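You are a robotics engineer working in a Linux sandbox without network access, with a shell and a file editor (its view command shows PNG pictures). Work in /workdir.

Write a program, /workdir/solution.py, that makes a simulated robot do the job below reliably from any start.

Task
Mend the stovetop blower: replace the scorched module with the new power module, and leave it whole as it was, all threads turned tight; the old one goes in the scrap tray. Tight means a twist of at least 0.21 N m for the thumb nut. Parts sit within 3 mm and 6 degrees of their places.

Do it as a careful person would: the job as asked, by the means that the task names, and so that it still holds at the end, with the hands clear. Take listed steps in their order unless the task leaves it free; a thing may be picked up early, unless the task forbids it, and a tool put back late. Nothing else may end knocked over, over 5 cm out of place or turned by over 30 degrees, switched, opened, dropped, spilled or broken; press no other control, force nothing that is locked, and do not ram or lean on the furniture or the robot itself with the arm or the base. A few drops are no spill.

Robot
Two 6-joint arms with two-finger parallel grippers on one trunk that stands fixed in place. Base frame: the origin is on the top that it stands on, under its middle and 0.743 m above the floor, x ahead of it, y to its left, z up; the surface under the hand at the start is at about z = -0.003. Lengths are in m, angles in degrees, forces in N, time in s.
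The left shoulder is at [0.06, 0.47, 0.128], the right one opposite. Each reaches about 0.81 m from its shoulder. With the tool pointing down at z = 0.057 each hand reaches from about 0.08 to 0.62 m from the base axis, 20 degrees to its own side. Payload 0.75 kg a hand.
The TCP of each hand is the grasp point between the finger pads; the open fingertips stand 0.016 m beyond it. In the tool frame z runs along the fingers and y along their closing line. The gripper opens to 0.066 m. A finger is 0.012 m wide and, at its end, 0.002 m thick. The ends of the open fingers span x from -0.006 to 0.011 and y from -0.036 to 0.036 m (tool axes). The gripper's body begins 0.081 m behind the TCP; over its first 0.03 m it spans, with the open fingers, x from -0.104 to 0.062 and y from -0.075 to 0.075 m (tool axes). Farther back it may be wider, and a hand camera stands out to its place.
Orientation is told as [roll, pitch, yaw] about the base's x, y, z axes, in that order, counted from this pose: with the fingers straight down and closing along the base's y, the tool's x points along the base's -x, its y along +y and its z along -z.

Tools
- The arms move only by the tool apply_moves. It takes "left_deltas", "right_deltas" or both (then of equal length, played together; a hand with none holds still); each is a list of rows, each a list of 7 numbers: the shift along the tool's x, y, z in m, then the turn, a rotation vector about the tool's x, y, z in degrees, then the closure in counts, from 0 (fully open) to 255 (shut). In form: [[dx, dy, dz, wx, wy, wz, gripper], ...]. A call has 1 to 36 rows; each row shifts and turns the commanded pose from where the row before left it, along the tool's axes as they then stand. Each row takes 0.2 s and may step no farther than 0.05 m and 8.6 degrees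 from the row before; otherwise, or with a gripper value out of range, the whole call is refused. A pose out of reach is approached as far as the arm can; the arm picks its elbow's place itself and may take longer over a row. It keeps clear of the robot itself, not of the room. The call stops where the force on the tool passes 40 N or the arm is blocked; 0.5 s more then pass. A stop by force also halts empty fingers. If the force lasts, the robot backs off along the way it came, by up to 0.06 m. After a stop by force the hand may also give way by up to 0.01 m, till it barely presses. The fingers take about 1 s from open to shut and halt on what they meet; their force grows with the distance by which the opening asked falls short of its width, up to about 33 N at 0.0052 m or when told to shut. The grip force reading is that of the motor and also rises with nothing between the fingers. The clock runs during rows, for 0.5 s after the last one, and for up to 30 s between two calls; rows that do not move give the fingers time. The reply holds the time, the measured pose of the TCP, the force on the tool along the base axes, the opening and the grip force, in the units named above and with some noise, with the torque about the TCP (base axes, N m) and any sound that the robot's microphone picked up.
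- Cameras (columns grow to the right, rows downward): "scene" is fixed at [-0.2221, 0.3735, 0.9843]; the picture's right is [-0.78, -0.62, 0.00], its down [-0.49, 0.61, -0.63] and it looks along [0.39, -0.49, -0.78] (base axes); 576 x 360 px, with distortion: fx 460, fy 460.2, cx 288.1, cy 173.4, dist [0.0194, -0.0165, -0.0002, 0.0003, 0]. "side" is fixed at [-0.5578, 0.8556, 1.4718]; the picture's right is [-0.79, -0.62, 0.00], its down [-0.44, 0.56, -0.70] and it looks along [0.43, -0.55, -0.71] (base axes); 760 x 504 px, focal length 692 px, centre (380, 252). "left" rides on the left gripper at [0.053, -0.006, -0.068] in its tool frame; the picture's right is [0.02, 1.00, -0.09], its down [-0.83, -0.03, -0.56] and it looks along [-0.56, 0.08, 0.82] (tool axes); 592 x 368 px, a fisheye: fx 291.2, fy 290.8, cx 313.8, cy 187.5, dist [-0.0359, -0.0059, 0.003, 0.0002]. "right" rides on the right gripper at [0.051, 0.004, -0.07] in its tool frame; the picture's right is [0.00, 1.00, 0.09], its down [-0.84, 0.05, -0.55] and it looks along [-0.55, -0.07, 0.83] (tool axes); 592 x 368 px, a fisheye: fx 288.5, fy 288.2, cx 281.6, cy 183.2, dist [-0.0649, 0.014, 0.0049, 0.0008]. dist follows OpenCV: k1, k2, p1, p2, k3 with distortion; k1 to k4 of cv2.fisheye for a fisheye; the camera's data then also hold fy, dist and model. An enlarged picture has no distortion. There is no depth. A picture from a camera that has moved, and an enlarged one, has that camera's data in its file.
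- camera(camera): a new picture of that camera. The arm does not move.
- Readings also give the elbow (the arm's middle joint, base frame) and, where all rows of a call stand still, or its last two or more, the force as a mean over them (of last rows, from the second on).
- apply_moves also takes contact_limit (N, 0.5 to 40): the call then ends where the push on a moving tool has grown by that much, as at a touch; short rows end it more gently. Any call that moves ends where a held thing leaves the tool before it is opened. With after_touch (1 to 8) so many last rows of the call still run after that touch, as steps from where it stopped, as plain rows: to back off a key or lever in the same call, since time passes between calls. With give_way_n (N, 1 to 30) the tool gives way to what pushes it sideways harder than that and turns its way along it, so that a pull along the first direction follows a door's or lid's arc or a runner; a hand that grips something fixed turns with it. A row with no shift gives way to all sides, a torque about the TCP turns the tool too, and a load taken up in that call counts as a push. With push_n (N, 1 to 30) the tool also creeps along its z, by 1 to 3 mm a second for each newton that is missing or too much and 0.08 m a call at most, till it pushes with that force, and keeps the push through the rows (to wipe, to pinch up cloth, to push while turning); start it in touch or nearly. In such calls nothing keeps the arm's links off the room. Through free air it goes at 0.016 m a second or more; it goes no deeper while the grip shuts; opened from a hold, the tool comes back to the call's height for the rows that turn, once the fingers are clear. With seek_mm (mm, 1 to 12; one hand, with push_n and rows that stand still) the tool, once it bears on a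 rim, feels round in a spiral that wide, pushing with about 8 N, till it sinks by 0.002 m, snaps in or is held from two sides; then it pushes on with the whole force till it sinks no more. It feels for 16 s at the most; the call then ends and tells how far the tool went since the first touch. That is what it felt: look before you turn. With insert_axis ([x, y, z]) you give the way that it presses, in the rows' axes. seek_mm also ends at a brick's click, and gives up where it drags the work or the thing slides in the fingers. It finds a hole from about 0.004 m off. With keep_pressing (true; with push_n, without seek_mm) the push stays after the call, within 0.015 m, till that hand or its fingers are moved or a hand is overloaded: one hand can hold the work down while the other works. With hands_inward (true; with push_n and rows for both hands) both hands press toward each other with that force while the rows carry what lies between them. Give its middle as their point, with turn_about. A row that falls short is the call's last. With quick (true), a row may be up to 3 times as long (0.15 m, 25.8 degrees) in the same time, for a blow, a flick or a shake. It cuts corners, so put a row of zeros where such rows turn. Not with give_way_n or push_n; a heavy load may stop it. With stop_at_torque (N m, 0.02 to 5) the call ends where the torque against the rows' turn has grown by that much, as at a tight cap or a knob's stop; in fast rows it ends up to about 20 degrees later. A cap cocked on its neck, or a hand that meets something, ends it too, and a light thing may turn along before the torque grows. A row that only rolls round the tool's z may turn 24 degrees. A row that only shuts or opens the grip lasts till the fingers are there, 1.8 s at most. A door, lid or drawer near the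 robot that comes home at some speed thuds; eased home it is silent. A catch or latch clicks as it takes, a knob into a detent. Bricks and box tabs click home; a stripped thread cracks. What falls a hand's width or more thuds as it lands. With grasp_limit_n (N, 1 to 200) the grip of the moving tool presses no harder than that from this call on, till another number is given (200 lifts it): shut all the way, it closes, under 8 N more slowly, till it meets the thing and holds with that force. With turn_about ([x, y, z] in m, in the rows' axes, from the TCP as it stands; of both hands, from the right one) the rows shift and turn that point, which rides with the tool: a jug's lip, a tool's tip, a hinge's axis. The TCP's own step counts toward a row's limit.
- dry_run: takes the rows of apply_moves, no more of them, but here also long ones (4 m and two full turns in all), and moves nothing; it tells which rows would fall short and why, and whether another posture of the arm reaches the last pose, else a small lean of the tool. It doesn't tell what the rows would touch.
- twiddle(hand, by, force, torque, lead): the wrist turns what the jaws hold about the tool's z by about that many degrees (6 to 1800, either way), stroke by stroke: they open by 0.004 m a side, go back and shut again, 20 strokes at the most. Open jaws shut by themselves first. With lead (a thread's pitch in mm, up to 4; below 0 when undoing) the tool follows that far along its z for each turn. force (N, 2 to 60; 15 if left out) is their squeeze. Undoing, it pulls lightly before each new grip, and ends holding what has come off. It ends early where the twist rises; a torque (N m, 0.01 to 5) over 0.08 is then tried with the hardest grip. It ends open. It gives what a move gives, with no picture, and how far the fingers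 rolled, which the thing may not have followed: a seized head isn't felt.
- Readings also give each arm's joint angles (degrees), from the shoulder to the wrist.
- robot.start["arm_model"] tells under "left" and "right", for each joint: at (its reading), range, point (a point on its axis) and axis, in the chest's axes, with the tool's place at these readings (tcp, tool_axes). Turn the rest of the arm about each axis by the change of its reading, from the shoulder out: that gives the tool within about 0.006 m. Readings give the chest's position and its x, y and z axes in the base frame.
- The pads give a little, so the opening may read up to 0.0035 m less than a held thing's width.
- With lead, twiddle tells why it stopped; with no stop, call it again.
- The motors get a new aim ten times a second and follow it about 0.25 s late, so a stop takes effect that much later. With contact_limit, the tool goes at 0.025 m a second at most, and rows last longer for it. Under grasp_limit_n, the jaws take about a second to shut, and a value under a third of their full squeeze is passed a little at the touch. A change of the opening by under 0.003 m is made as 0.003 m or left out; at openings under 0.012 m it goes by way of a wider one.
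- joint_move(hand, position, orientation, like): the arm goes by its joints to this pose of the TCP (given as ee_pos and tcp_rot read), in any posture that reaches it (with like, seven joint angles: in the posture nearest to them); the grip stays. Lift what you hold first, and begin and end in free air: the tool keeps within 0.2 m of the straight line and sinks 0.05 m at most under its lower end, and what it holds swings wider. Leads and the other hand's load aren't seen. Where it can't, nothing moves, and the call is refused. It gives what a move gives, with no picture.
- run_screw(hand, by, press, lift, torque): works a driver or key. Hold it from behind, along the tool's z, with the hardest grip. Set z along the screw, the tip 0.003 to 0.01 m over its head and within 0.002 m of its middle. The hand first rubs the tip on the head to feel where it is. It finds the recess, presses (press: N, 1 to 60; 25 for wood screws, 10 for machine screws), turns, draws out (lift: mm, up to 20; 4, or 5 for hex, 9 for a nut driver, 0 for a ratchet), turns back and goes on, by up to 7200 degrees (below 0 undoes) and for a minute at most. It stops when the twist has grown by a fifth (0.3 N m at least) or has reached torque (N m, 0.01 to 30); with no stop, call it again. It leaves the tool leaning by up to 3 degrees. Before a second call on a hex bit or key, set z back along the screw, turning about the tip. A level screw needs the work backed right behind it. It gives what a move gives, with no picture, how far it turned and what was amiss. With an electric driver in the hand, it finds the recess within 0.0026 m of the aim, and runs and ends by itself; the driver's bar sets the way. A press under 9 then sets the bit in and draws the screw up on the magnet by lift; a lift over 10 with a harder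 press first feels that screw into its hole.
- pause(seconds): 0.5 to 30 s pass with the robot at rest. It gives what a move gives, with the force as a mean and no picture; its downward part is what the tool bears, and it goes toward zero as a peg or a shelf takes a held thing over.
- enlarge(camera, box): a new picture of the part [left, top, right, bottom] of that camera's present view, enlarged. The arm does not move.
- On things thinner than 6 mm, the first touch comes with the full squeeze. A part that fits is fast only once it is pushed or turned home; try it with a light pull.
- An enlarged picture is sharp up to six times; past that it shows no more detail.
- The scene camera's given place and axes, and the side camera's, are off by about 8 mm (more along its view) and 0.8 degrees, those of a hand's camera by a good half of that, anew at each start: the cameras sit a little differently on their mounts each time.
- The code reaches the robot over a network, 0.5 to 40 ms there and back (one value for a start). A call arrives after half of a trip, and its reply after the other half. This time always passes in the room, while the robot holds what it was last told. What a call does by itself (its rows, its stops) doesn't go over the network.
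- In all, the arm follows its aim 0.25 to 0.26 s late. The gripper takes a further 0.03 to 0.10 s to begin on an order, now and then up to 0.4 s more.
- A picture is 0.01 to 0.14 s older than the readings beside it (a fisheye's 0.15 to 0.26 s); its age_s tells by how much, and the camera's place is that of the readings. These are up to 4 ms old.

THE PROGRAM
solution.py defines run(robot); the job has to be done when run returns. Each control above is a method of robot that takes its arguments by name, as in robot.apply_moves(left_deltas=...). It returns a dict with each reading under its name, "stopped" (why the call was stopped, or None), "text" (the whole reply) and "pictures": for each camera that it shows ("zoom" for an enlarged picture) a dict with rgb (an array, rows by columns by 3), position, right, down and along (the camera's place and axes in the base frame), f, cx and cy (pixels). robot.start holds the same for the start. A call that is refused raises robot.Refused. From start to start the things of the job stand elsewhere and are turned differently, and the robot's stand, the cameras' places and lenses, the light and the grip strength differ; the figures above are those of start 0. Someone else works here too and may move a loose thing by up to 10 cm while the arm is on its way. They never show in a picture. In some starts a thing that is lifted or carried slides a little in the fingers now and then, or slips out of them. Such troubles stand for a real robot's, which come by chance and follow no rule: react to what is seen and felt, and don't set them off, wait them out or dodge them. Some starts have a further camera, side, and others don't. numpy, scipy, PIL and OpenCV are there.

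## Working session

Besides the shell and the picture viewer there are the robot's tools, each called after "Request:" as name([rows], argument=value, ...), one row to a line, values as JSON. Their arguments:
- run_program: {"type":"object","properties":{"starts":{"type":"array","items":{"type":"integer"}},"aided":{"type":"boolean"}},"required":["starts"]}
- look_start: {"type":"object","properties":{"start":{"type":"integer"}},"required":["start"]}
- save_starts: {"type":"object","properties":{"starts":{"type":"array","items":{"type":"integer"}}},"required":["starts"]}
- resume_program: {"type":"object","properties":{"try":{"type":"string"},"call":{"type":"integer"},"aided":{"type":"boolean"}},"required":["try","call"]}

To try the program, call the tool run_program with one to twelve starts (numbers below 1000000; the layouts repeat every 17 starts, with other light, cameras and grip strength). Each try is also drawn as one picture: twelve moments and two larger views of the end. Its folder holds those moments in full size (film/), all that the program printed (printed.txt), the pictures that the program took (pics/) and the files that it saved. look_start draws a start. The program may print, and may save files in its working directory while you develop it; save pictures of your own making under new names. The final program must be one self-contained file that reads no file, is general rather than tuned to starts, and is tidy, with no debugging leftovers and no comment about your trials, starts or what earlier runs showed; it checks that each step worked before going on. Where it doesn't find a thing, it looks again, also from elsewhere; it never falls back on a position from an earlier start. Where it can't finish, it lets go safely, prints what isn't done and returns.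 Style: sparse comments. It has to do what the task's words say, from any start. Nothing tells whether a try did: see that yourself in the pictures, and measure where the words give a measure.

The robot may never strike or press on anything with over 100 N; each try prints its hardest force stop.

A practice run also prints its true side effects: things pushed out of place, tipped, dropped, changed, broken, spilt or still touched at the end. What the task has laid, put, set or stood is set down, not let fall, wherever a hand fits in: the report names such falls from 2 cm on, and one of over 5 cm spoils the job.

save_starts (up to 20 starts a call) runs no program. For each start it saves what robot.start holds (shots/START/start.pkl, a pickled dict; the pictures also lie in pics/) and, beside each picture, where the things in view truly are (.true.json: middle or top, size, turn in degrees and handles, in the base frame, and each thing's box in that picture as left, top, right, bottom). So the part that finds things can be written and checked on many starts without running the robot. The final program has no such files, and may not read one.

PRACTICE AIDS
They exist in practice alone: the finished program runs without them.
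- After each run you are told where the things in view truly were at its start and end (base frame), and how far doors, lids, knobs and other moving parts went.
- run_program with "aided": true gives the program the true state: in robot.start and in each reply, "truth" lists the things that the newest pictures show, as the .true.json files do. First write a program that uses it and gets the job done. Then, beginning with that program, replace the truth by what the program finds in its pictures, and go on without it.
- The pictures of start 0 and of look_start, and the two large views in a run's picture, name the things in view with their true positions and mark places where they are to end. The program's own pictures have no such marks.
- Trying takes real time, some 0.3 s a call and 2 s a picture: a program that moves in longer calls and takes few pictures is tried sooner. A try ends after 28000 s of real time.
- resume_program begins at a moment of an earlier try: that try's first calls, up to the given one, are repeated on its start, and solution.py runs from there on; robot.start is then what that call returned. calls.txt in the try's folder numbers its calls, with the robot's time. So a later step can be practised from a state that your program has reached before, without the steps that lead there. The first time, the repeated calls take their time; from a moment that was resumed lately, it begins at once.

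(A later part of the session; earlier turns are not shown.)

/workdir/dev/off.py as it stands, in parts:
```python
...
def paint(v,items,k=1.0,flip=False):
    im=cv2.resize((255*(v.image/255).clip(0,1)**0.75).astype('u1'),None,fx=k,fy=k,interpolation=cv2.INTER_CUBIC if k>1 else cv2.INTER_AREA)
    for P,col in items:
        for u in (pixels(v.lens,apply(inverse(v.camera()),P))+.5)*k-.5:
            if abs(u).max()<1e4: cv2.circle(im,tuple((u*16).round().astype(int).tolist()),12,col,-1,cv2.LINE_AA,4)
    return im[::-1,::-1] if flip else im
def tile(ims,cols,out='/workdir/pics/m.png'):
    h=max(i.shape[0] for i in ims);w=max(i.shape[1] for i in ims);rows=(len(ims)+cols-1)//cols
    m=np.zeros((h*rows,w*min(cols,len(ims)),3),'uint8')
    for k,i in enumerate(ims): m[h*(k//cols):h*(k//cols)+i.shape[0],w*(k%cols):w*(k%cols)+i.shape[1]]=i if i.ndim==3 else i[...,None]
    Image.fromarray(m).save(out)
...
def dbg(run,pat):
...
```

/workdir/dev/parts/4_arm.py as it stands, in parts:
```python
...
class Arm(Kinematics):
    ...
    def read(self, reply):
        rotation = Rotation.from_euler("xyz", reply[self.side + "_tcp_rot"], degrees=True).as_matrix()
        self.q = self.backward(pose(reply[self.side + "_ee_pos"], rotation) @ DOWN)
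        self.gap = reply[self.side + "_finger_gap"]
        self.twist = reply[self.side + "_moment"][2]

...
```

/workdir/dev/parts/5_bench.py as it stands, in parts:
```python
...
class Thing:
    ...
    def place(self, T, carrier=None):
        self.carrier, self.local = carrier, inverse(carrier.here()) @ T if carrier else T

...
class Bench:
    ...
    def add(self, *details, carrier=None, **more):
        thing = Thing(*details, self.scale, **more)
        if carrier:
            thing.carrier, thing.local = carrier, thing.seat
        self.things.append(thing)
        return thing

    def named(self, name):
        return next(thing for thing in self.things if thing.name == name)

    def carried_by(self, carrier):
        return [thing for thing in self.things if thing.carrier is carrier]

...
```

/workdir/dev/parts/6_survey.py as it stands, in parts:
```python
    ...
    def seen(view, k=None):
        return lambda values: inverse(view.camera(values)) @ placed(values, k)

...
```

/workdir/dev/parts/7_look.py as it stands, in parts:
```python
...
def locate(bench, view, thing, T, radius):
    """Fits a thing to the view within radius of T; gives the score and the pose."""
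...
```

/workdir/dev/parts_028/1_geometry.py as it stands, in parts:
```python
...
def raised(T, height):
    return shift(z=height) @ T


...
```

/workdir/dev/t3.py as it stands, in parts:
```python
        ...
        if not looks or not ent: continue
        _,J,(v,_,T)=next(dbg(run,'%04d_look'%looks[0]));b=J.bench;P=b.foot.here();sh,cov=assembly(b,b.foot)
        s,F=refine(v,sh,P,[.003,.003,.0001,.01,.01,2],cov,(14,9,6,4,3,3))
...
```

```bash
cd /workdir && cat dev/parts/6_survey.py build.sh dev/debug.py dev/inject.py dev/x2.py dev/sub.py dev/off.py; cat dr
```

```text
# ---------------------------------------------------------------- finding things

def blower_head(scale):
    nuts = [model("nut", scale).at(seat("nut", scale, x)) for x in (-STUD_X, STUD_X)]
    return Shape.union([model("bracket", scale).at(seat("bracket", scale)), *nuts])


def spot_nuts(view):
    found = view.match(model("nut", 1), [shift(*view.camera()[:2, 3], 0.14)], 0.2, colour="brass", keep=8)
    return [(score, T[:3, 3] + [0, 0, 0.015]) for score, T in found if score > 0.08]


def spot_blower(view):
    """Seeks two brass nuts a stud spacing apart, with the propeller beside them."""
    head, eye, results = blower_head(1), view.camera()[:3, 3], []
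    blades = apply(seat("bracket", 1), [solid.mean(0) * MM for solid in propeller(0)])
    for (_, a), (_, b) in itertools.permutations(spot_nuts(view), 2):
        if 0.08 < length(a - b) < 0.125:
            middle = eye + ((a + b) / 2 - eye) * 2 * STUD_X * MM / length(a - b)
            guess = pose(middle) @ turn(z=heading(a - b)) @ shift(z=-0.159)
            for score, T in view.match(head, [guess], 0.006, keep=1):
                colours = sample(view.image, pixels(view.lens, apply(inverse(view.camera()) @ T, blades))[None])
                results.append((score * tint("brass", colours).mean(), pose([*(a + b)[:2] / 2, -0.005], T[:3, :3])))
    return best_of(results)


def spot_leaflet(views, table, covers):
    """The leaflet's stand as a wedge over the printed, tinted patch ahead."""
    total = count = 0
    for view in views:
        image, grid = view.plan(shift(0.25, 0, table), 360, 0.002)
        level = np.log(cv2.medianBlur(image, 3) + 15)
        busy = (cv2.morphologyEx(level.mean(-1), cv2.MORPH_GRADIENT, np.ones((5, 5))) * 2 - 0.3).clip(0, 1)
        warm = level[..., 0] - level[..., 1:].mean(-1)
        paper, grid = cv2.blur(busy + (warm * 10).clip(-1, 1) * (abs(warm) < 0.3), (5, 5))[::5, ::5], grid[::5, ::5]
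        shown = view.shows(grid.reshape(-1, 3), covers).reshape(paper.shape)
        shown &= (abs(grid[..., 0] - 0.37) < 0.18) & (abs(grid[..., 1]) < 0.56)
        total, count = total + paper * shown, count + shown
    paper = total / np.maximum(count, 1)
    paper = ((paper - np.percentile(paper[count > 0], 30) - 0.25).clip(-0.25, 0.3) * (count > 0)).astype("f4")
    y, x = np.mgrid[-35:36, -35:36]
    results = []
    for yaw in range(-45, 46, 3):
        depth, width, _ = apply(turn(z=-yaw), np.stack([x, y, 0 * x], -1)).transpose(2, 0, 1)
        inside = np.clip(depth + 0.5, 0, 1) * np.clip(21 + 0.15 * depth - abs(width), 0, 1)
        stencil = ((inside - 0.3) * (abs(depth - 4) < 10) * (abs(width) < 28)).astype("f4")
        _, top, _, (column, row) = cv2.minMaxLoc(cv2.filter2D(paper, -1, stencil, borderType=cv2.BORDER_CONSTANT))
        results.append((top, pose(grid[row, column]) @ turn(z=yaw)))
    wedge = np.vstack([block((-20, 230), (-250, 250), (0, 10)), block((160, 230), (-250, 250), [290])])
    return Shape.build([wedge], spacing=10).at(best_of(results)[1])


def calibrate(arm, views, T, scale, known=False):
    """Fits the arm's errors to views of the whole blower; gives the blower's pose and scale."""
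    nut, head = model("nut", scale), blower_head(scale)
    seats = [seat("nut", scale, x) for x in (-STUD_X, STUD_X)]
    stack = [model(kind, scale).at(seat(kind, scale)) for kind in ("foot", "module", "copper", "sink", "bracket")]
    body, crown = Shape.union(stack), [0, 0, 15 * scale * MM]
    spread = np.r_[ERROR_SPREAD, np.array([0.03, 0.03, 0.006, 10, 0.05]) * (0.001 if known else 1), MM, MM]

    def blower(values):
        return nudge(T, [*values[17:20], 0, 0, values[20]]) @ np.diag([1 + values[21]] * 3 + [1])

    def placed(values, k=None):
        return blower(values) if k is None else blower(values) @ raised(seats[k], values[22 + k])

    def seen(view, k=None):
        return lambda values: inverse(view.camera(values)) @ placed(values, k)

    def misses(values):
        return np.array([pixels(view.lens, apply(relative(values), point)) - place
                         for view, relative, point, place in marks])

    marks = []
    for view in views:
        guesses = [raised(T @ turn(z=yaw), z) for yaw in (-7, 0, 7) for z in np.linspace(-0.04, 0.04, 7)]
        for _, rough in view.match(head, guesses, 0.055, keep=1):
            covers = [stack[-1].at(rough)]
            for k in (0, 1):
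                score, N = best_of([refine(view, nut, N, [0.003, 0.003, 0.008, 1, 1, 0.01], covers)
                                    for _, N in view.match(nut, [rough @ seats[k]], 0.01, covers, keep=1)])
                if score > 0.45:
                    marks.append((view, seen(view, k), crown, pixels(view.lens, apply(inverse(view.camera()) @ N, crown))))
    if len(marks) < len(views):
        raise Trouble("the blower isn't seen clearly")
    values = np.zeros(len(spread))
    for softness in (200, 20, 5, 2, 2):
        trust = 1 / np.hypot(1, length(misses(values)) / softness)[:, None]
        values = spread * least_squares(lambda u: np.r_[(misses(u * spread) * trust).ravel(), u], values / spread).x
    note("marks", length(misses(values)).round(1))
    arm.errors, arm.doubt = values[:17], 2 * MM
    nuts = [nut.at(placed(values, k)) for k in (0, 1)]
    sightings = [(view, view.edges(body, placed(values), nuts), seen(view)) for view in views]
    sightings += [(view, view.edges(nut, placed(values, k), [body.at(placed(values))]), seen(view, k))
                  for view in views for k in (0, 1)]
    values = adjust(sightings, spread, (6, 5, 4, 3, 3, 3), values)
    note("calibrated", np.median(length(misses(values))).round(2), (values / spread).round(1))
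    arm.errors = values[:17]
    return nudge(T, [*values[17:20], 0, 0, values[20]]), scale * (1 + values[21])


#!/bin/bash
# ./build.sh  -> practice build with harness ; ./build.sh final -> clean
cd /workdir; python3 - "$1" <<'P'
import glob,sys,re
s='\n\n\n'.join(open(f).read().strip('\n') for f in sorted(glob.glob('dev/parts/*.py')))+'\n'
if sys.argv[1]=='final': s=re.sub(r'(?m)^\s*note\(.*\n','',s)
else: s+=open('dev/debug.py').read()+(open('dev/'+sys.argv[1]+'.py').read() if sys.argv[1] else '')
compile(s,'solution.py','exec');open('solution.py','w').write(s);print(len(s.split('\n')),'lines')
P

# ---- practice harness
import pickle,os,time,traceback,copy,json
np.set_printoptions(suppress=True,linewidth=200,precision=1)
class Rec:
    def __init__(s,r,n): s.r=r;s.n=n;s.start=r.start;s.Refused=r.Refused;s.clock=0
    def __getattr__(s,k):
        def f(**kw):
            s.n+=1;x=getattr(s.r,k)(**kw);s.clock=x.get('clock',s.clock);s.last=x
            ex=[l for l in x['text'].split('\n') if k in('apply_moves','joint_move') and not l.startswith(('clock','left_','right_','chest','left joints','right joints','stops so far'))]
            if ex or x['stopped']: note('!!',x['stopped'],ex)
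            return x
        return f
LOG=open('log.txt','w');REC=None;JOB=None;os.makedirs('dbg',exist_ok=True)
def dump(name,extra=None):
    JOB.mishaps=None
    for a in JOB.bench.arms: a.robot=None
    try:
        with open(name,'wb') as f: P(f).dump((JOB,extra))
    finally:
        JOB.mishaps=(Trouble,REC.Refused)
        for a in JOB.bench.arms: a.robot=REC
class P(pickle.Pickler):
    def persistent_id(s,o):
        if (isinstance(o,type) or type(o).__name__=='function') and globals().get(o.__name__) is o: return o.__name__
        if isinstance(o,Shape) and hasattr(o,'key'): return o.key
class U(pickle.Unpickler):
    def persistent_load(s,k): return globals()[k] if isinstance(k,str) else model(*k)
_model=model
def model(*a):
    m=_model(*a);m.key=a;return m
def _vs(v):
    d=dict(v.__dict__);d.pop('image');d['lens']={k:x for k,x in dict(v.lens).items()};return d
def _vl(v,d):
    v.__dict__.update(d)
View.__getstate__=_vs
def _as(a):
    d=dict(a.__dict__);d['lens']=dict(a.lens,rgb=np.zeros((368,592,0)));return d
Arm.__getstate__=_as
def note(*a,show=None):
    f=lambda x:'%.2f'%x if isinstance(x,(float,np.floating)) else '['+' '.join('%.1f'%v for v in x.ravel())+']' if isinstance(x,np.ndarray) else str(x)
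    print(REC.n,*map(f,a),file=LOG,flush=True)
    if show:
        v,shape,covers,T=show;im=(255*(v.image/255).clip(0,1)**0.75).astype('u1')
        if T is not None:
          for u in pixels(v.lens,apply(inverse(v.camera())@T,v.edges(shape,T,covers)[:,:3])): cv2.circle(im,tuple((u*16).round().astype(int).tolist()),12,(0,255,0),-1,cv2.LINE_AA,4)
        cv2.putText(im,' '.join([str(REC.n),*map(f,a[:3])]),(5,22),0,.7,(255,255,0),2);k=f'dbg/{REC.n:04d}_{a[0]}'
        cv2.imwrite(k+'.jpg',im[...,::-1]);dump(k+'.pkl',(v,a[1],T))
_cal=calibrate
def calibrate(arm,views,*a):
    dump(f'dbg/{REC.n:04d}_calib.pkl',(views,a));return _cal(arm,views,*a)
_scan=scan
def scan(*a):
    V=_scan(*a);dump(f'dbg/{REC.n:04d}_scan.pkl',V);return V
def label(st): return ' '.join(getattr(x,'__name__',getattr(x,'name','')) for x in st)
def run(robot):
    global REC,JOB
    R=os.environ.get('RES') or (open('/workdir/dev/resume.txt').read().strip() if robot.start['clock']>0.5 else '')
    REC=Rec(robot,int(R.split('/')[-1].split('_')[0]) if R else 0)
    if R:
        JOB=U(open(R,'rb')).load()[0]
        for a in JOB.bench.arms: a.robot=REC
    else: JOB=Job(REC)
    t=time.time()
    try:
        while JOB.steps:
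            dump(f'dbg/{REC.n:04d}_step.pkl');st=JOB.steps.pop(0);note('=====',label(st),int(REC.clock),int(time.time()-t))
            JOB.perform(*st)
        print('done',REC.n,int(time.time()-t))
    except Exception as e:
        note(traceback.format_exc());print('FAILED at',REC.n,label(st),repr(e))


import random
RNG=random.Random(os.getcwd());FUSE=[None]
_play=Arm.play
def play(s,rows):
    if FUSE[0] is None or not s.bench.carried_by(s) or s.closure!=255: return _play(s,rows)
    k=FUSE[0]
    if k>=len(rows): FUSE[0]-=len(rows);return _play(s,rows)
    FUSE[0]=None;c=int(255*(1-(s.gap+.006)/OPEN));note('INJECT',s.bench.carried_by(s)[0].name)
    try: _play(s,rows[:k]+[r[:6]+[c] for r in rows[k:k+2]]+[[0]*6+[c]]*2+[[0]*6+[255]]*2)
    except Trouble: pass
    s.jump(s.q);raise Trouble('injected drop')
Arm.play=play
TN={'nut':'thumb nut'}
def truth(thing):
    b=JOB.bench;T=[]
    for cam in ('scene','left','right'):
        T+=[t for t in REC.camera(camera=cam).get('truth') or [] if t['name']==TN.get(thing.kind,thing.name)]
    if thing.kind=='nut':
        o=[t for t in b.things if t.kind=='nut' and t is not thing][0];T=[t for t in T if length(np.array(t['centre'])-o.body().centre)>.03]
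    if not T: note('TRUTH',thing.name,'unseen');return None
    t=T[0];note('TRUTH',thing.name,'tilt',t['tilt'],'z',round(1e3*(t['foot_top_z'][0]-b.table)),'at',np.array(t['centre'][:2])*1e3,'rel',apply(inverse(b.foot.here()),t['centre'])[:2]*1e3);return t


import random
RNG=random.Random(os.getcwd());FUSE=[None]
_play=Arm.play
def play(s,rows):
    if FUSE[0] is None or not s.bench.carried_by(s) or s.closure!=255: return _play(s,rows)
    k=FUSE[0]
    if k>=len(rows): FUSE[0]-=len(rows);return _play(s,rows)
    FUSE[0]=None;c=int(255*(1-(s.gap+.006)/OPEN));note('INJECT',s.bench.carried_by(s)[0].name)
    try: _play(s,rows[:k]+[r[:6]+[c] for r in rows[k:k+2]]+[[0]*6+[c]]*2+[[0]*6+[255]]*2)
    except Trouble: pass
    s.jump(s.q);raise Trouble('injected drop')
Arm.play=play
TN={'nut':'thumb nut'}
def truth(thing):
    b=JOB.bench;T=[]
    for cam in ('scene','left','right'):
        T+=[t for t in REC.camera(camera=cam).get('truth') or [] if t['name']==TN.get(thing.kind,thing.name)]
    if thing.kind=='nut':
        o=[t for t in b.things if t.kind=='nut' and t is not thing][0];T=[t for t in T if length(np.array(t['centre'])-o.body().centre)>.03]
    if not T: note('TRUTH',thing.name,'unseen');return None
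    t=T[0];note('TRUTH',thing.name,'tilt',t['tilt'],'z',round(1e3*(t['foot_top_z'][0]-b.table)),'at',np.array(t['centre'][:2])*1e3,'rel',apply(inverse(b.foot.here()),t['centre'])[:2]*1e3);return t
_take=take_up
def take_up(a,t):
    if ARMED[0]: FUSE[0]=RNG.randrange(4,70);ARMED[0]=0
    _take(a,t)
ARMED=[0]
def drops(bench,thing):
    for k in range(4):
        ARMED[0]=1
        try:
            if on_blower(bench,thing.here()) and thing.kind!='module': take_off(bench,thing)
            else:
                a=bench.arm_for(thing.here());pl=parking([a],thing) if on_blower(bench,thing.here()) else seats(bench,thing)
                pick(a,thing,pl);bring(a,thing,pl)
                if not on_blower(bench,pl[0]): lower(a,thing,pl[0])
                FUSE[0]=0;a.play(a.rest(3))
            FUSE[0]=None;continue
        except Trouble as e:
            note('AGAIN',e);FUSE[0]=None
            if 'inject' not in str(e) and 'left the' not in str(e): recover(bench);return
        a=thing.carrier;H=thing.here();note('DROP',thing.name,H[:3,3]*1e3,'rel',apply(inverse(bench.foot.here()),H[:3,3])*1e3)
        if holds(a,thing): a.jaws(a.gap+.01)
        a.load=0;thing.place(shift(*H[:2,3])@lying(bench,thing));a.jaws(min(OPEN,a.gap+.007))
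        if a.here()[2,3]<.2: a.move(raised(a.here(),max(.01,lift(bench,a.here()))),.006,free=False)
        v=a.glance() if a.overlook(thing.here()[:3,3],.36) else None
        t=truth(thing)
        if t is None: return
        c=np.array(t['centre']);V=[v]
        for spin in (0,70):
            if a.overlook(c,np.clip(t['foot_top_z'][1]+.13,.2,.33),spin): V.append(a.zoom(c,thing.shape.radius+.04))
        dump(f'dbg/{REC.n:04d}_fall.pkl',(V,thing.name,t))
        if t['foot_top_z'][0]>.06:
            if length(c[:2]-(bench.foot.here()@thing.seat)[:2,3])>.035 or t['tilt']>5: return
            thing.carrier,thing.local=bench.foot,raised(thing.seat,.006*(thing.kind=='nut'));continue
        thing.place(shift(*c[:2])@turn(z=t['yaw'])@lying(bench,thing))
        if abs(t['tilt']-43*(thing.kind=='bracket'))>8 and not(t['tilt']>172 and thing.kind in('copper','module')): return
        search(bench,thing)
def safe(bench,thing):
    try: drops(bench,thing)
    except Trouble as e:
        note('GAVE UP',e);FUSE[0]=None
        with contextlib.suppress(Trouble): recover(bench)
_sv=Job.survey
def survey(self,bench,_):
    _sv(self,bench,_);self.steps=[(safe,bench.named(n)) for n in('first nut','second nut','motor bracket','heat sink','copper plate','scorched module','power module')]
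Job.survey=survey
import glob
def sub(k,a,b):
    f=glob.glob(f'/workdir/dev/parts/{k}_*.py')[0] if len(str(k))==1 else k
    s=open(f).read();assert s.count(a)==1,(f,a[:60],s.count(a));open(f,'w').write(s.replace(a,b))
def redef(k,name,new):
    "replace a top-level or method definition"
    import re
    f=glob.glob(f'/workdir/dev/parts/{k}_*.py')[0];L=open(f).read().split('\n')
    I=[i for i,l in enumerate(L) if re.match(rf'\s*(def|class) {name}\b',l)];assert len(I)==1,(name,I);i=I[0];ind=len(L[i])-len(L[i].lstrip());j=i+1
    while j<len(L) and (not L[j].strip() or len(L[j])-len(L[j].lstrip())>ind): j+=1
    if new:
        while not L[j-1].strip(): j-=1
    open(f,'w').write('\n'.join(L[:i]+(new.strip('\n').split('\n') if new else [])+L[j:]))
import glob,pickle,sys,time
from PIL import Image
for f in sorted(glob.glob('/workdir/dev/parts/*.py')): exec(compile(open(f).read(),f,'exec'))
np.set_printoptions(suppress=True,linewidth=200)
def load(run):
    d=sorted(glob.glob('/workdir/runs/'+run))[-1];P=pickle.load(open(d+'/pics.pkl','rb'));A={k:Kinematics(k) for k in('left','right')};V=[];T={}
    for k,a in A.items():
        s=[p['rgb'][:150].reshape(-1,3) for p in P if p['cam']==k and p['tag']=='survey']
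        a.white=np.ones(3,'f4')
        if s: s=np.vstack(s).astype('f4');s=s[s.mean(1)>np.median(s.mean(1))];a.white=np.median(s/s.mean(1)[:,None],0)
    for p in P:
        for t in p['truth'] or []: T[t['name']]=t
        if p['cam'] in A:
            a=A[p['cam']];a.q=np.degrees(p['q']);a.gap=p['gap'];v=View(a,p);v.tag=p['tag'];v.truth={t['name']:t for t in p['truth'] or []};V.append(v)
    return A,V,T
def tpose(t,z=None): return shift(*t['centre'][:2],t['foot_top_z'][0] if z is None else z)@turn(z=t['yaw'])
def paint(v,items,k=1.0,flip=False):
    im=cv2.resize((255*(v.image/255).clip(0,1)**0.75).astype('u1'),None,fx=k,fy=k,interpolation=cv2.INTER_CUBIC if k>1 else cv2.INTER_AREA)
    for P,col in items:
        for u in (pixels(v.lens,apply(inverse(v.camera()),P))+.5)*k-.5:
            if abs(u).max()<1e4: cv2.circle(im,tuple((u*16).round().astype(int).tolist()),12,col,-1,cv2.LINE_AA,4)
    return im[::-1,::-1] if flip else im
def tile(ims,cols,out='/workdir/pics/m.png'):
    h=max(i.shape[0] for i in ims);w=max(i.shape[1] for i in ims);rows=(len(ims)+cols-1)//cols
    m=np.zeros((h*rows,w*min(cols,len(ims)),3),'uint8')
    for k,i in enumerate(ims): m[h*(k//cols):h*(k//cols)+i.shape[0],w*(k%cols):w*(k%cols)+i.shape[1]]=i if i.ndim==3 else i[...,None]
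    Image.fromarray(m).save(out)
RUNS=[d.split('/')[-1] for d in sorted(glob.glob('/workdir/runs/023_*'))]
def note(*a): pass
def note(*a,**k): pass
class U(pickle.Unpickler):
    def persistent_load(s,k): return globals().get(k,k) if isinstance(k,str) else cmodel(*k)
def _img(v):
    image=np.asarray(v.lens["rgb"],"f4")/v.arm.white;v.image=cv2.GaussianBlur(image*np.float32(130/max(np.percentile(image,80),15)),(0,0),0.8);return v
def dbg(run,pat):
    "yields (name, job, extra) with views restored"
    for d in sorted(glob.glob('/workdir/runs/'+run)):
      for f in sorted(glob.glob(d+'/dbg/'+pat+'*.pkl')):
        J,x=U(open(f,'rb')).load()
        for v in (x or ()):
            for w in (v if isinstance(v,list) else [v]):
                if isinstance(w,View): _img(w)
        yield d.split('start')[-1]+':'+f.split('/')[-1][:-4],J,x
import functools
cmodel=functools.lru_cache(None)(lambda *k:model(*k))
#!/usr/bin/env python3
import glob,re,sys
R={}
for d in sorted(glob.glob('/workdir/runs/'+sys.argv[1])):
    k=d.split('start')[1]
    for l in open(d+'/log.txt'):
        w=l.replace('[',' ').replace(']',' ').split()
        if w[1:2]==['DROP']: h=[round(float(x)) for x in w[-3:]]
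        if w[1:2]==['TRUTH']:
            if w[-1]=='unseen': s='FLOOR'
            else: r=[round(float(x)) for x in w[-2:]];s='t%s z%s d%d'%(w[5],w[7],((r[0]-h[0])**2+(r[1]-h[1])**2)**.5)+(' @%d,%d'%tuple(r) if max(map(abs,r))<90 else '')
            R.setdefault(w[3],[]).append((h[2],'%s:%s h%d%s>%s'%(k,w[0],h[2],'(%d,%d)'%tuple(h[:2]) if max(map(abs,h[:2]))<80 else '',s)))
for k,v in R.items(): print(k,len(v),' | '.join(x[1] for x in sorted(v)))
```

```bash
cd /workdir && ./dr '031_*'; cat dev/t6.py; grep -h "AGAIN\|left the" runs/02[6-9]_*/log.txt | cut -c1-150 | head -50
```

```text
nut 34 10:299 h-4>t0 z3 d7 | 5:135 h-4>t0 z-2 d8 | 10:160 h-2>t0 z3 d7 | 12:189 h-2>t0 z3 d7 | 1:419 h-2>t0 z-3 d2 | 2:375 h-2>t0 z1 d1 | 5:271 h0>t0 z-2 d304 | 8:288 h2>t109 z126 d205 @-36,-35 | 1:277 h3>t0 z-3 d3 | 4:211 h6>t0 z-2 d6 | 0:243 h33>t0 z2 d5 | 0:309 h39>FLOOR | 5:162 h39>t0 z-2 d9 | 10:325 h40>t0 z3 d5 | 12:266 h40>t25 z132 d125 @24,-12 | 8:194 h86>t0 z-4 d7 | 10:351 h90>t180 z3 d34 | 1:471 h117(41,-76)>t180 z-3 d45 | 10:190 h163(-45,-1)>t0 z142 d7 @-51,-5 | 0:218 h166>t0 z2 d5 | 10:227 h170(-48,1)>t180 z3 d30 @-75,-13 | 4:239 h179(52,0)>t0 z154 d6 @52,-6 | 0:162 h181(-51,0)>t0 z155 d7 @-48,7 | 1:305 h184(-54,0)>t0 z158 d6 @-48,0 | 2:403 h186(54,1)>t0 z164 d3 @57,1 | 4:289 h186(52,0)>t0 z154 d6 @52,-6 | 8:223 h186(-46,-2)>t110 z126 d34 @-37,-35 | 2:308 h188(55,0)>t0 z164 d2 @56,2 | 1:343 h221(-54,0)>t0 z158 d6 @-48,0 | 1:186 h225(-54,1)>t0 z158 d5 @-49,0 | 2:209 h232(-52,1)>t0 z1 d34 @-86,-6 | 12:215 h238(-17,-7)>FLOOR | 4:153 h281(-44,3)>t90 z-8 d75 | 1:444 h288(46,-35)>t0 z-3 d44 @45,-79
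bracket 8 0:327 h202>FLOOR | 4:310 h218(-1,0)>t90 z139 d20 @0,-20 | 5:298 h222(19,-13)>t90 z138 d13 @7,-18 | 12:287 h223(-30,33)>t0 z3 d59 | 8:312 h223>t48 z-4 d79 | 1:492 h226(8,-44)>FLOOR | 10:373 h232(-21,54)>t0 z3 d44 | 2:429 h243>FLOOR
sink 12 0:349 h0>FLOOR | 8:364 h40>t0 z-4 d10 | 8:417 h139>t90 z-4 d118 | 12:364 h162>t0 z3 d18 | 12:395 h164(0,1)>t0 z95 d4 @-2,5 | 12:340 h167(1,0)>t0 z95 d6 @-2,6 | 8:394 h170(0,1)>t0 z94 d9 @-4,-8 | 8:342 h173(-1,1)>t0 z94 d9 @-4,-8 | 10:395 h174>t110 z-8 d100 | 12:311 h177(30,26)>t0 z3 d134 | 1:512 h221>FLOOR | 2:448 h222>FLOOR
plate 6 1:536 h36>FLOOR | 10:418 h130>t0 z3 d14 | 0:366 h131(0,0)>FLOOR | 10:445 h162(21,58)>t90 z3 d85 | 2:464 h192(-1,0)>FLOOR | 8:440 h206>t90 z-744 d621
module 15 10:472 h-1>t0 z3 d7 | 2:505 h36>FLOOR | 12:437 h38>t0 z3 d11 | 8:544 h38>t0 z-4 d9 | 8:518 h40>t0 z-4 d9 | 8:468 h109>t0 z-4 d12 | 0:411 h158(1,53)>FLOOR | 0:388 h161(0,1)>FLOOR | 10:500 h163(1,-1)>FLOOR | 12:465 h165(0,0)>t0 z130 d22 @-2,22 | 8:572 h169(1,1)>t85 z74 d28 @15,-24 | 4:436 h180(-1,0)>t9 z176 d6 @-1,-6 | 8:494 h182>t0 z-4 d10 | 1:554 h187>FLOOR | 4:404 h189>t0 z-2 d28
exec(open('off.py').read())
ims=[]
for n,J,(V,name,t) in dbg('031_*','*_fall'):
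    if (t['tilt']>5 or 'bracket' in name or n[:7] in('0:0218_','12:0465','10:0190')) and len(V)>1:
        im=paint(V[1],[],.4);cv2.putText(im,'%s t%d'%(n[:-5],t['tilt']),(3,15),0,.5,(255,255,0),1);ims.append(im)
tile(ims,6);print(len(ims))
569 !! stopped in row 4 (right hand): the held thing left the tool; the commanded pose is now the measured one ['stopped in row 4 (right hand): the he
<run_path>.Trouble: stopped in row 4 (right hand): the held thing left the tool; the commanded pose is now the measured one
554 !! stopped in row 4 (right hand): the held thing left the tool; the commanded pose is now the measured one ['stopped in row 4 (right hand): the he
<run_path>.Trouble: stopped in row 4 (right hand): the held thing left the tool; the commanded pose is now the measured one
690 AGAIN the blower has moved
779 AGAIN the blower has moved
822 AGAIN the blower has moved
287 !! stopped in row 9 (left hand): the held thing left the tool; the commanded pose is now the measured one ['stopped in row 9 (left hand): the held
288 AGAIN stopped in row 9 (left hand): the held thing left the tool; the commanded pose is now the measured one
345 AGAIN the fingers missed the copper plate
790 AGAIN the blower has moved
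809 AGAIN the hand doesn't fit where it has to go
827 AGAIN the hand doesn't fit where it has to go
757 !! stopped in row 7 (left hand): the held thing left the tool; the commanded pose is now the measured one ['stopped in row 7 (left hand): the held
758 AGAIN stopped in row 7 (left hand): the held thing left the tool; the commanded pose is now the measured one
848 !! stopped in row 32 (left hand): the held thing left the tool; the commanded pose is now the measured one ['stopped in row 32 (left hand): the he
849 AGAIN stopped in row 32 (left hand): the held thing left the tool; the commanded pose is now the measured one
410 !! stopped in row 28 (right hand): the held thing left the tool; the commanded pose is now the measured one ['heard: thud', 'stopped in row 28 (ri
411 AGAIN stopped in row 28 (right hand): the held thing left the tool; the commanded pose is now the measured one
<run_path>.Trouble: stopped in row 28 (right hand): the held thing left the tool; the commanded pose is now the measured one
297 AGAIN the fingers missed the scorched module
600 AGAIN a pose was out of reach
603 AGAIN there is no clear way for the arm
606 AGAIN there is no clear way for the arm
287 !! stopped in row 31 (right hand): the held thing left the tool; the commanded pose is now the measured one ['stopped in row 31 (right hand): the 
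288 AGAIN stopped in row 31 (right hand): the held thing left the tool; the commanded pose is now the measured one
367 !! stopped in row 4 (left hand): the held thing left the tool; the commanded pose is now the measured one ['stopped in row 4 (left hand): the held
368 AGAIN stopped in row 4 (left hand): the held thing left the tool; the commanded pose is now the measured one
375 AGAIN the hand can't get at the copper plate
377 AGAIN the hand can't get at the copper plate
225 AGAIN there is no clear way for the arm
226 AGAIN there is no clear way for the arm
226 AGAIN there is no clear way for the arm
370 AGAIN stopped in row 11 (right hand): the force on the tool passed its limit at 44 N (the readings are from after the stop); the commanded pose is
350 AGAIN the blower has moved
586 AGAIN the hand can't get at the first nut
589 AGAIN the hand can't get at the first nut
592 AGAIN the hand can't get at the first nut
706 !! stopped in row 27 (right hand): the held thing left the tool; the commanded pose is now the measured one ['stopped in row 27 (right hand): the 
707 AGAIN stopped in row 27 (right hand): the held thing left the tool; the commanded pose is now the measured one
800 !! stopped in row 21 (right hand): the held thing left the tool; the commanded pose is now the measured one ['stopped in row 21 (right hand): the 
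801 AGAIN stopped in row 21 (right hand): the held thing left the tool; the commanded pose is now the measured one
988 AGAIN the blower has moved
686 !! stopped in row 3 (right hand): the held thing left the tool; the commanded pose is now the measured one ['stopped in row 3 (right hand): the he
687 AGAIN stopped in row 3 (right hand): the held thing left the tool; the commanded pose is now the measured one
712 AGAIN the hand doesn't fit where it has to go
746 AGAIN the hand doesn't fit where it has to go
811 !! stopped in row 2 (right hand): the held thing left the tool; the commanded pose is now the measured one ['stopped in row 2 (right hand): the he
<run_path>.Trouble: stopped in row 2 (right hand): the held thing left the tool; the commanded pose is now the measured one
485 AGAIN stopped in row 14 (left hand): the force on the tool passed its limit at 44 N (the readings are from after the stop); the commanded pose is 
```

```bash
cd /workdir && python3 - <<'P'
import glob,re
for d in sorted(glob.glob('runs/02[5-9]_*')):
    try: L=open(d+'/log.txt').read().split('\n')
    except: continue
    step=''
    for i,l in enumerate(L):
        if '=====' in l: step=l
        if '!! stopped' in l and 'left the' in l:
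            prev=[x for x in L[max(0,i-14):i] if 'moved' not in x][-2:]
            nxt=[x for x in L[i+1:i+40] if ' confirm' in x or 'AGAIN' in x][1:3]
            print(d[5:],step[:45],'|',l[:28],'|',[p[:70] for p in prev],'->',[p[:70] for p in nxt])
P
```

```text
026_start55 483 ===== tighten second nut 1085 900 | 569 !! stopped in row 4 (rig | ['567 step -11 -0.19 -1.10 12.90 [1.4 -1.7 -0.8]', '568 step 2 0.45 0.70 9.00 [1.5 -1.9 -0.7]'] -> []
026_start80 500 ===== tighten second nut 1132 947 | 554 !! stopped in row 4 (rig | ['552 step -14 0.38 1.30 22.60 [0.4 1.3 -0.1]', '553 step -1 0.68 1.20 22.60 [0.2 1.0 -0.4]'] -> []
027_start101 277 ===== put_on power module 726 657 | 287 !! stopped in row 9 (lef | ['281 look power module 0.86 [0.1 0.2 -0.1 0.0 -0.0 -0.1]', '286 closed power module -1.00 [-0.6 0.2 -0.6 -0.1 -0.0 -0.0]'] -> ['294 confirm power module 0.82 [204.4 194.3 -3.9]']
027_start85 745 ===== put_on first nut 1596 1283 | 757 !! stopped in row 7 (lef | ['748 look first nut 0.68 [-0.3 -0.2 0.1 -0.0 -0.0 1.1]', '756 closed first nut 0.13 [-0.0 0.1 -0.5 -0.1 0.2 -0.1]'] -> ['764 confirm first nut 0.59 [138.2 202.0 -5.1]']
027_start85 794 ===== tighten first nut 1689 1346 | 848 !! stopped in row 32 (le | ['842 misfit first nut 0.73 [-0.1 -0.1 5.0 -0.1 0.1 -0.0]', '842 off centre [-4.2 -3.2 0.1] 34.80'] -> ['858 confirm blower 0.55 [134.5 54.4 -3.7]']
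027_start86 396 ===== put_on motor bracket 994 839 | 410 !! stopped in row 28 (ri | ['407 closed motor bracket -1.16 [0.2 -0.4 -0.1 0.2 0.5 -0.1]', '409 look motor bracket 0.63 [0.0 0.1 -15.3 0.2 -0.1 -0.6]'] -> ['416 confirm motor bracket 0.20 [219.3 -95.5 -12.6]', '418 confirm motor bracket 0.21 [224.0 -97.0 13.2]']
027_start90 271 ===== put_on power module 744 626 | 287 !! stopped in row 31 (ri | ['284 closed power module -0.89 [0.4 -0.9 -1.5 -0.1 0.2 0.1]', '286 look power module 0.63 [0.7 -0.7 -0.4 0.5 -0.1 0.1]'] -> ['294 confirm power module 0.68 [79.5 -102.6 -6.2]']
027_start90 334 ===== put_on copper plate 877 706 | 367 !! stopped in row 4 (lef | ['366 look copper plate 0.81 [0.2 0.2 -2.3 1.1 0.0 0.2]', '366 entry 0 0 [6.9 9.0] [0.7 0.4 60.9 1.8 0.6 0.0]'] -> ['374 confirm copper plate 0.72 [215.9 210.6 -5.2]', "375 AGAIN the hand can't get at the copper plate"]
028_start4 630 ===== down first nut 1195 1206 | 706 !! stopped in row 27 (ri | ['698 D -159.00 -113.00 149.00', '698 off centre [-2.7 8.4 -0.6] 34.60'] -> ['716 confirm blower 0.59 [179.4 -69.9 -7.2]']
028_start4 725 ===== down second nut 1477 1450 | 800 !! stopped in row 21 (ri | ['793 D -170.00 -157.00 149.00', '793 off centre [0.3 -2.4 1.0] 35.80'] -> []
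028_start9 601 ===== down first nut 1162 1041 | 686 !! stopped in row 3 (rig | ['684 D 29.00 -96.00 153.00', '684 off centre [0.1 0.1 -0.4] 34.70'] -> ['697 confirm blower 0.19 [34.3 125.7 -6.8]', '699 confirm blower 0.18 [31.4 141.9 -4.9]']
028_start9 601 ===== down first nut 1162 1041 | 811 !! stopped in row 2 (rig | ['809 D 10.00 -114.00 153.00', '809 off centre [1.6 -0.3 0.2] 35.40'] -> []
```

```bash
cd /workdir/dev && python3 t6.py
```

```text
18
```

View /workdir/pics/m.png

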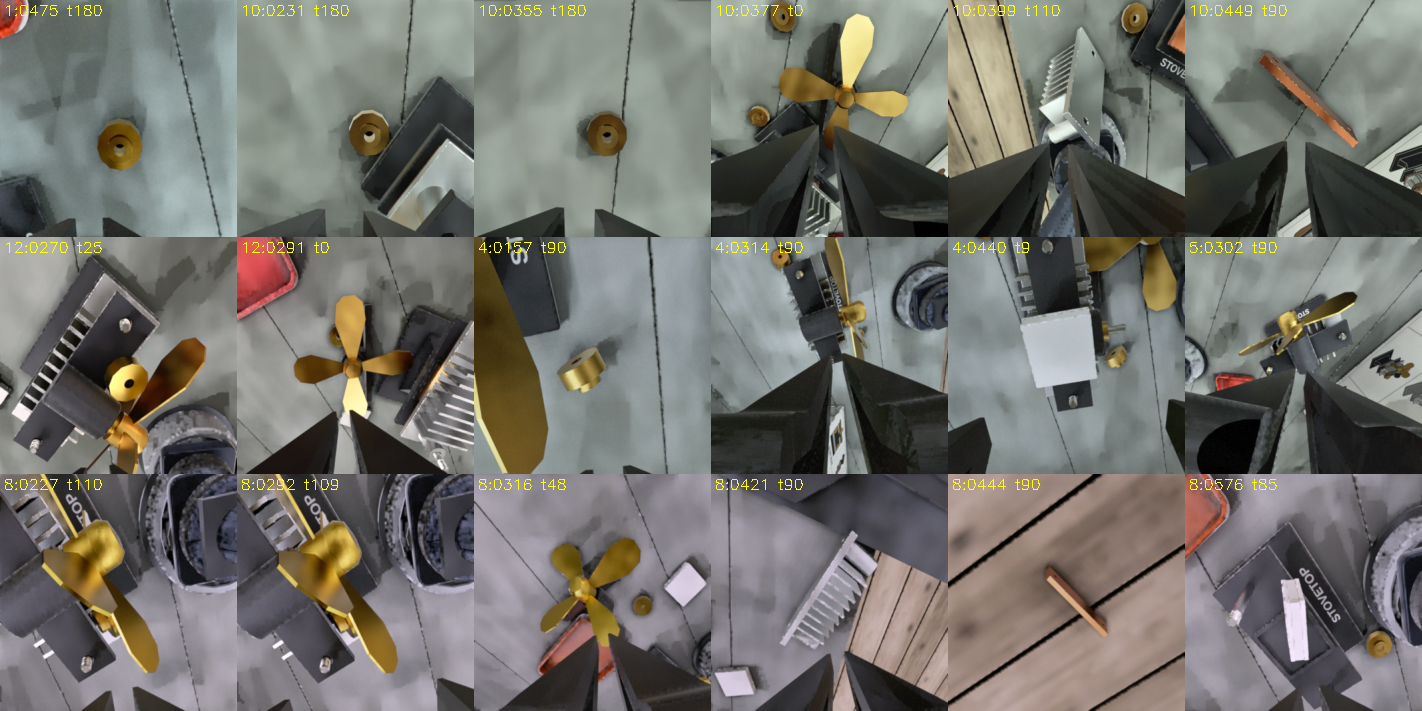

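```bash
cd /workdir/dev && cp -r parts parts_031 && cat > t7.py <<'P'
exec(open('off.py').read())
# module model against the empty pocket, and other parts against the seat before they are mounted
import re
for d in sorted(glob.glob('/workdir/runs/029_*'))[:8]:
    L=open(d+'/log.txt').read().split('\n');out=[];step=''
    for l in L:
        if '=====' in l: step=' '.join(l.split()[2:5])
        if l.split()[1:3]==['look','blower'] and step.startswith('put_on'):
            n=int(l.split()[0])
            for _,J,(v,nm,T) in dbg(d.split('/')[-1],'%04d_look'%n):
                b=J.bench;b.foot.place(T)
                order=['power module','copper plate','heat sink','motor bracket','second nut','first nut']
                nx=[b.named(o) for o in order if b.named(o).carrier is not b.foot]
                if not nx or (b.carried_by(v.arm) and nx[0].kind not in('module',)): continue
                t=nx[0];t2=b.add('x',t.kind);S=raised(T@t.seat,.0065*(t.kind=='nut'));t2.place(S)
                try: s,F=locate(b,v,t2,S,.04);out.append('%s %.2f'%(t.kind,s))
                except Exception as e: out.append(t.kind+' '+repr(e)[:30])
    print(d[-3:],out)
P
python3 t7.py
```

```text
102 ['module 0.64', 'copper 0.51', 'sink 0.18', 'bracket 0.20', 'nut 0.24', 'nut 0.30']
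105 ['module 0.79', 'copper 0.59', 'sink 0.12', 'bracket 0.18', 'bracket 0.27']
106 ['module 0.67', 'copper 0.45', 'sink 0.26', 'bracket 0.27', 'nut 0.28', 'nut 0.41']
109 ['module 0.71', 'copper 0.50', 'sink 0.16', 'bracket 0.21', 'nut 0.34', 'nut 0.00']
113 ['module 0.70', 'copper 0.53', 'sink 0.18', 'bracket 0.21', 'nut 0.25', 'nut 0.00']
115 ['module 0.77', 'copper 0.43', 'sink 0.20', 'bracket 0.21', 'nut 0.36', 'nut 0.21']
116 ['module 0.67', 'copper 0.43', 'sink 0.18', 'bracket 0.24', 'nut 0.33', 'nut 0.00']
117 ['module 0.63', 'copper 0.48', 'sink 0.20', 'bracket 0.22', 'nut 0.24', 'nut 0.10']
```

```bash
cd /workdir/dev && cat > t8.py <<'P'
exec(open('off.py').read())
ims=[[],[],[]]
for d in sorted(glob.glob('/workdir/runs/029_*'))[:6]:
    L=open(d+'/log.txt').read().split('\n');step='';seen=set()
    for l in L:
        if '=====' in l: step=' '.join(l.split()[2:5])
        K=['take_off scorched module','put_on power module','take_off copper plate']
        if step=='scrap scorched module': step=K[0]
        if l.split()[1:3]==['look','blower'] and step in K and step not in seen:
            seen.add(step)
            for _,J,(v,nm,T) in dbg(d.split('/')[-1],'%04d_look'%int(l.split()[0])): ims[K.index(step)].append(paint(v,[],.36))
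tile(sum(ims,[]),6)
P
python3 t8.py
```

```text
(no output)
```

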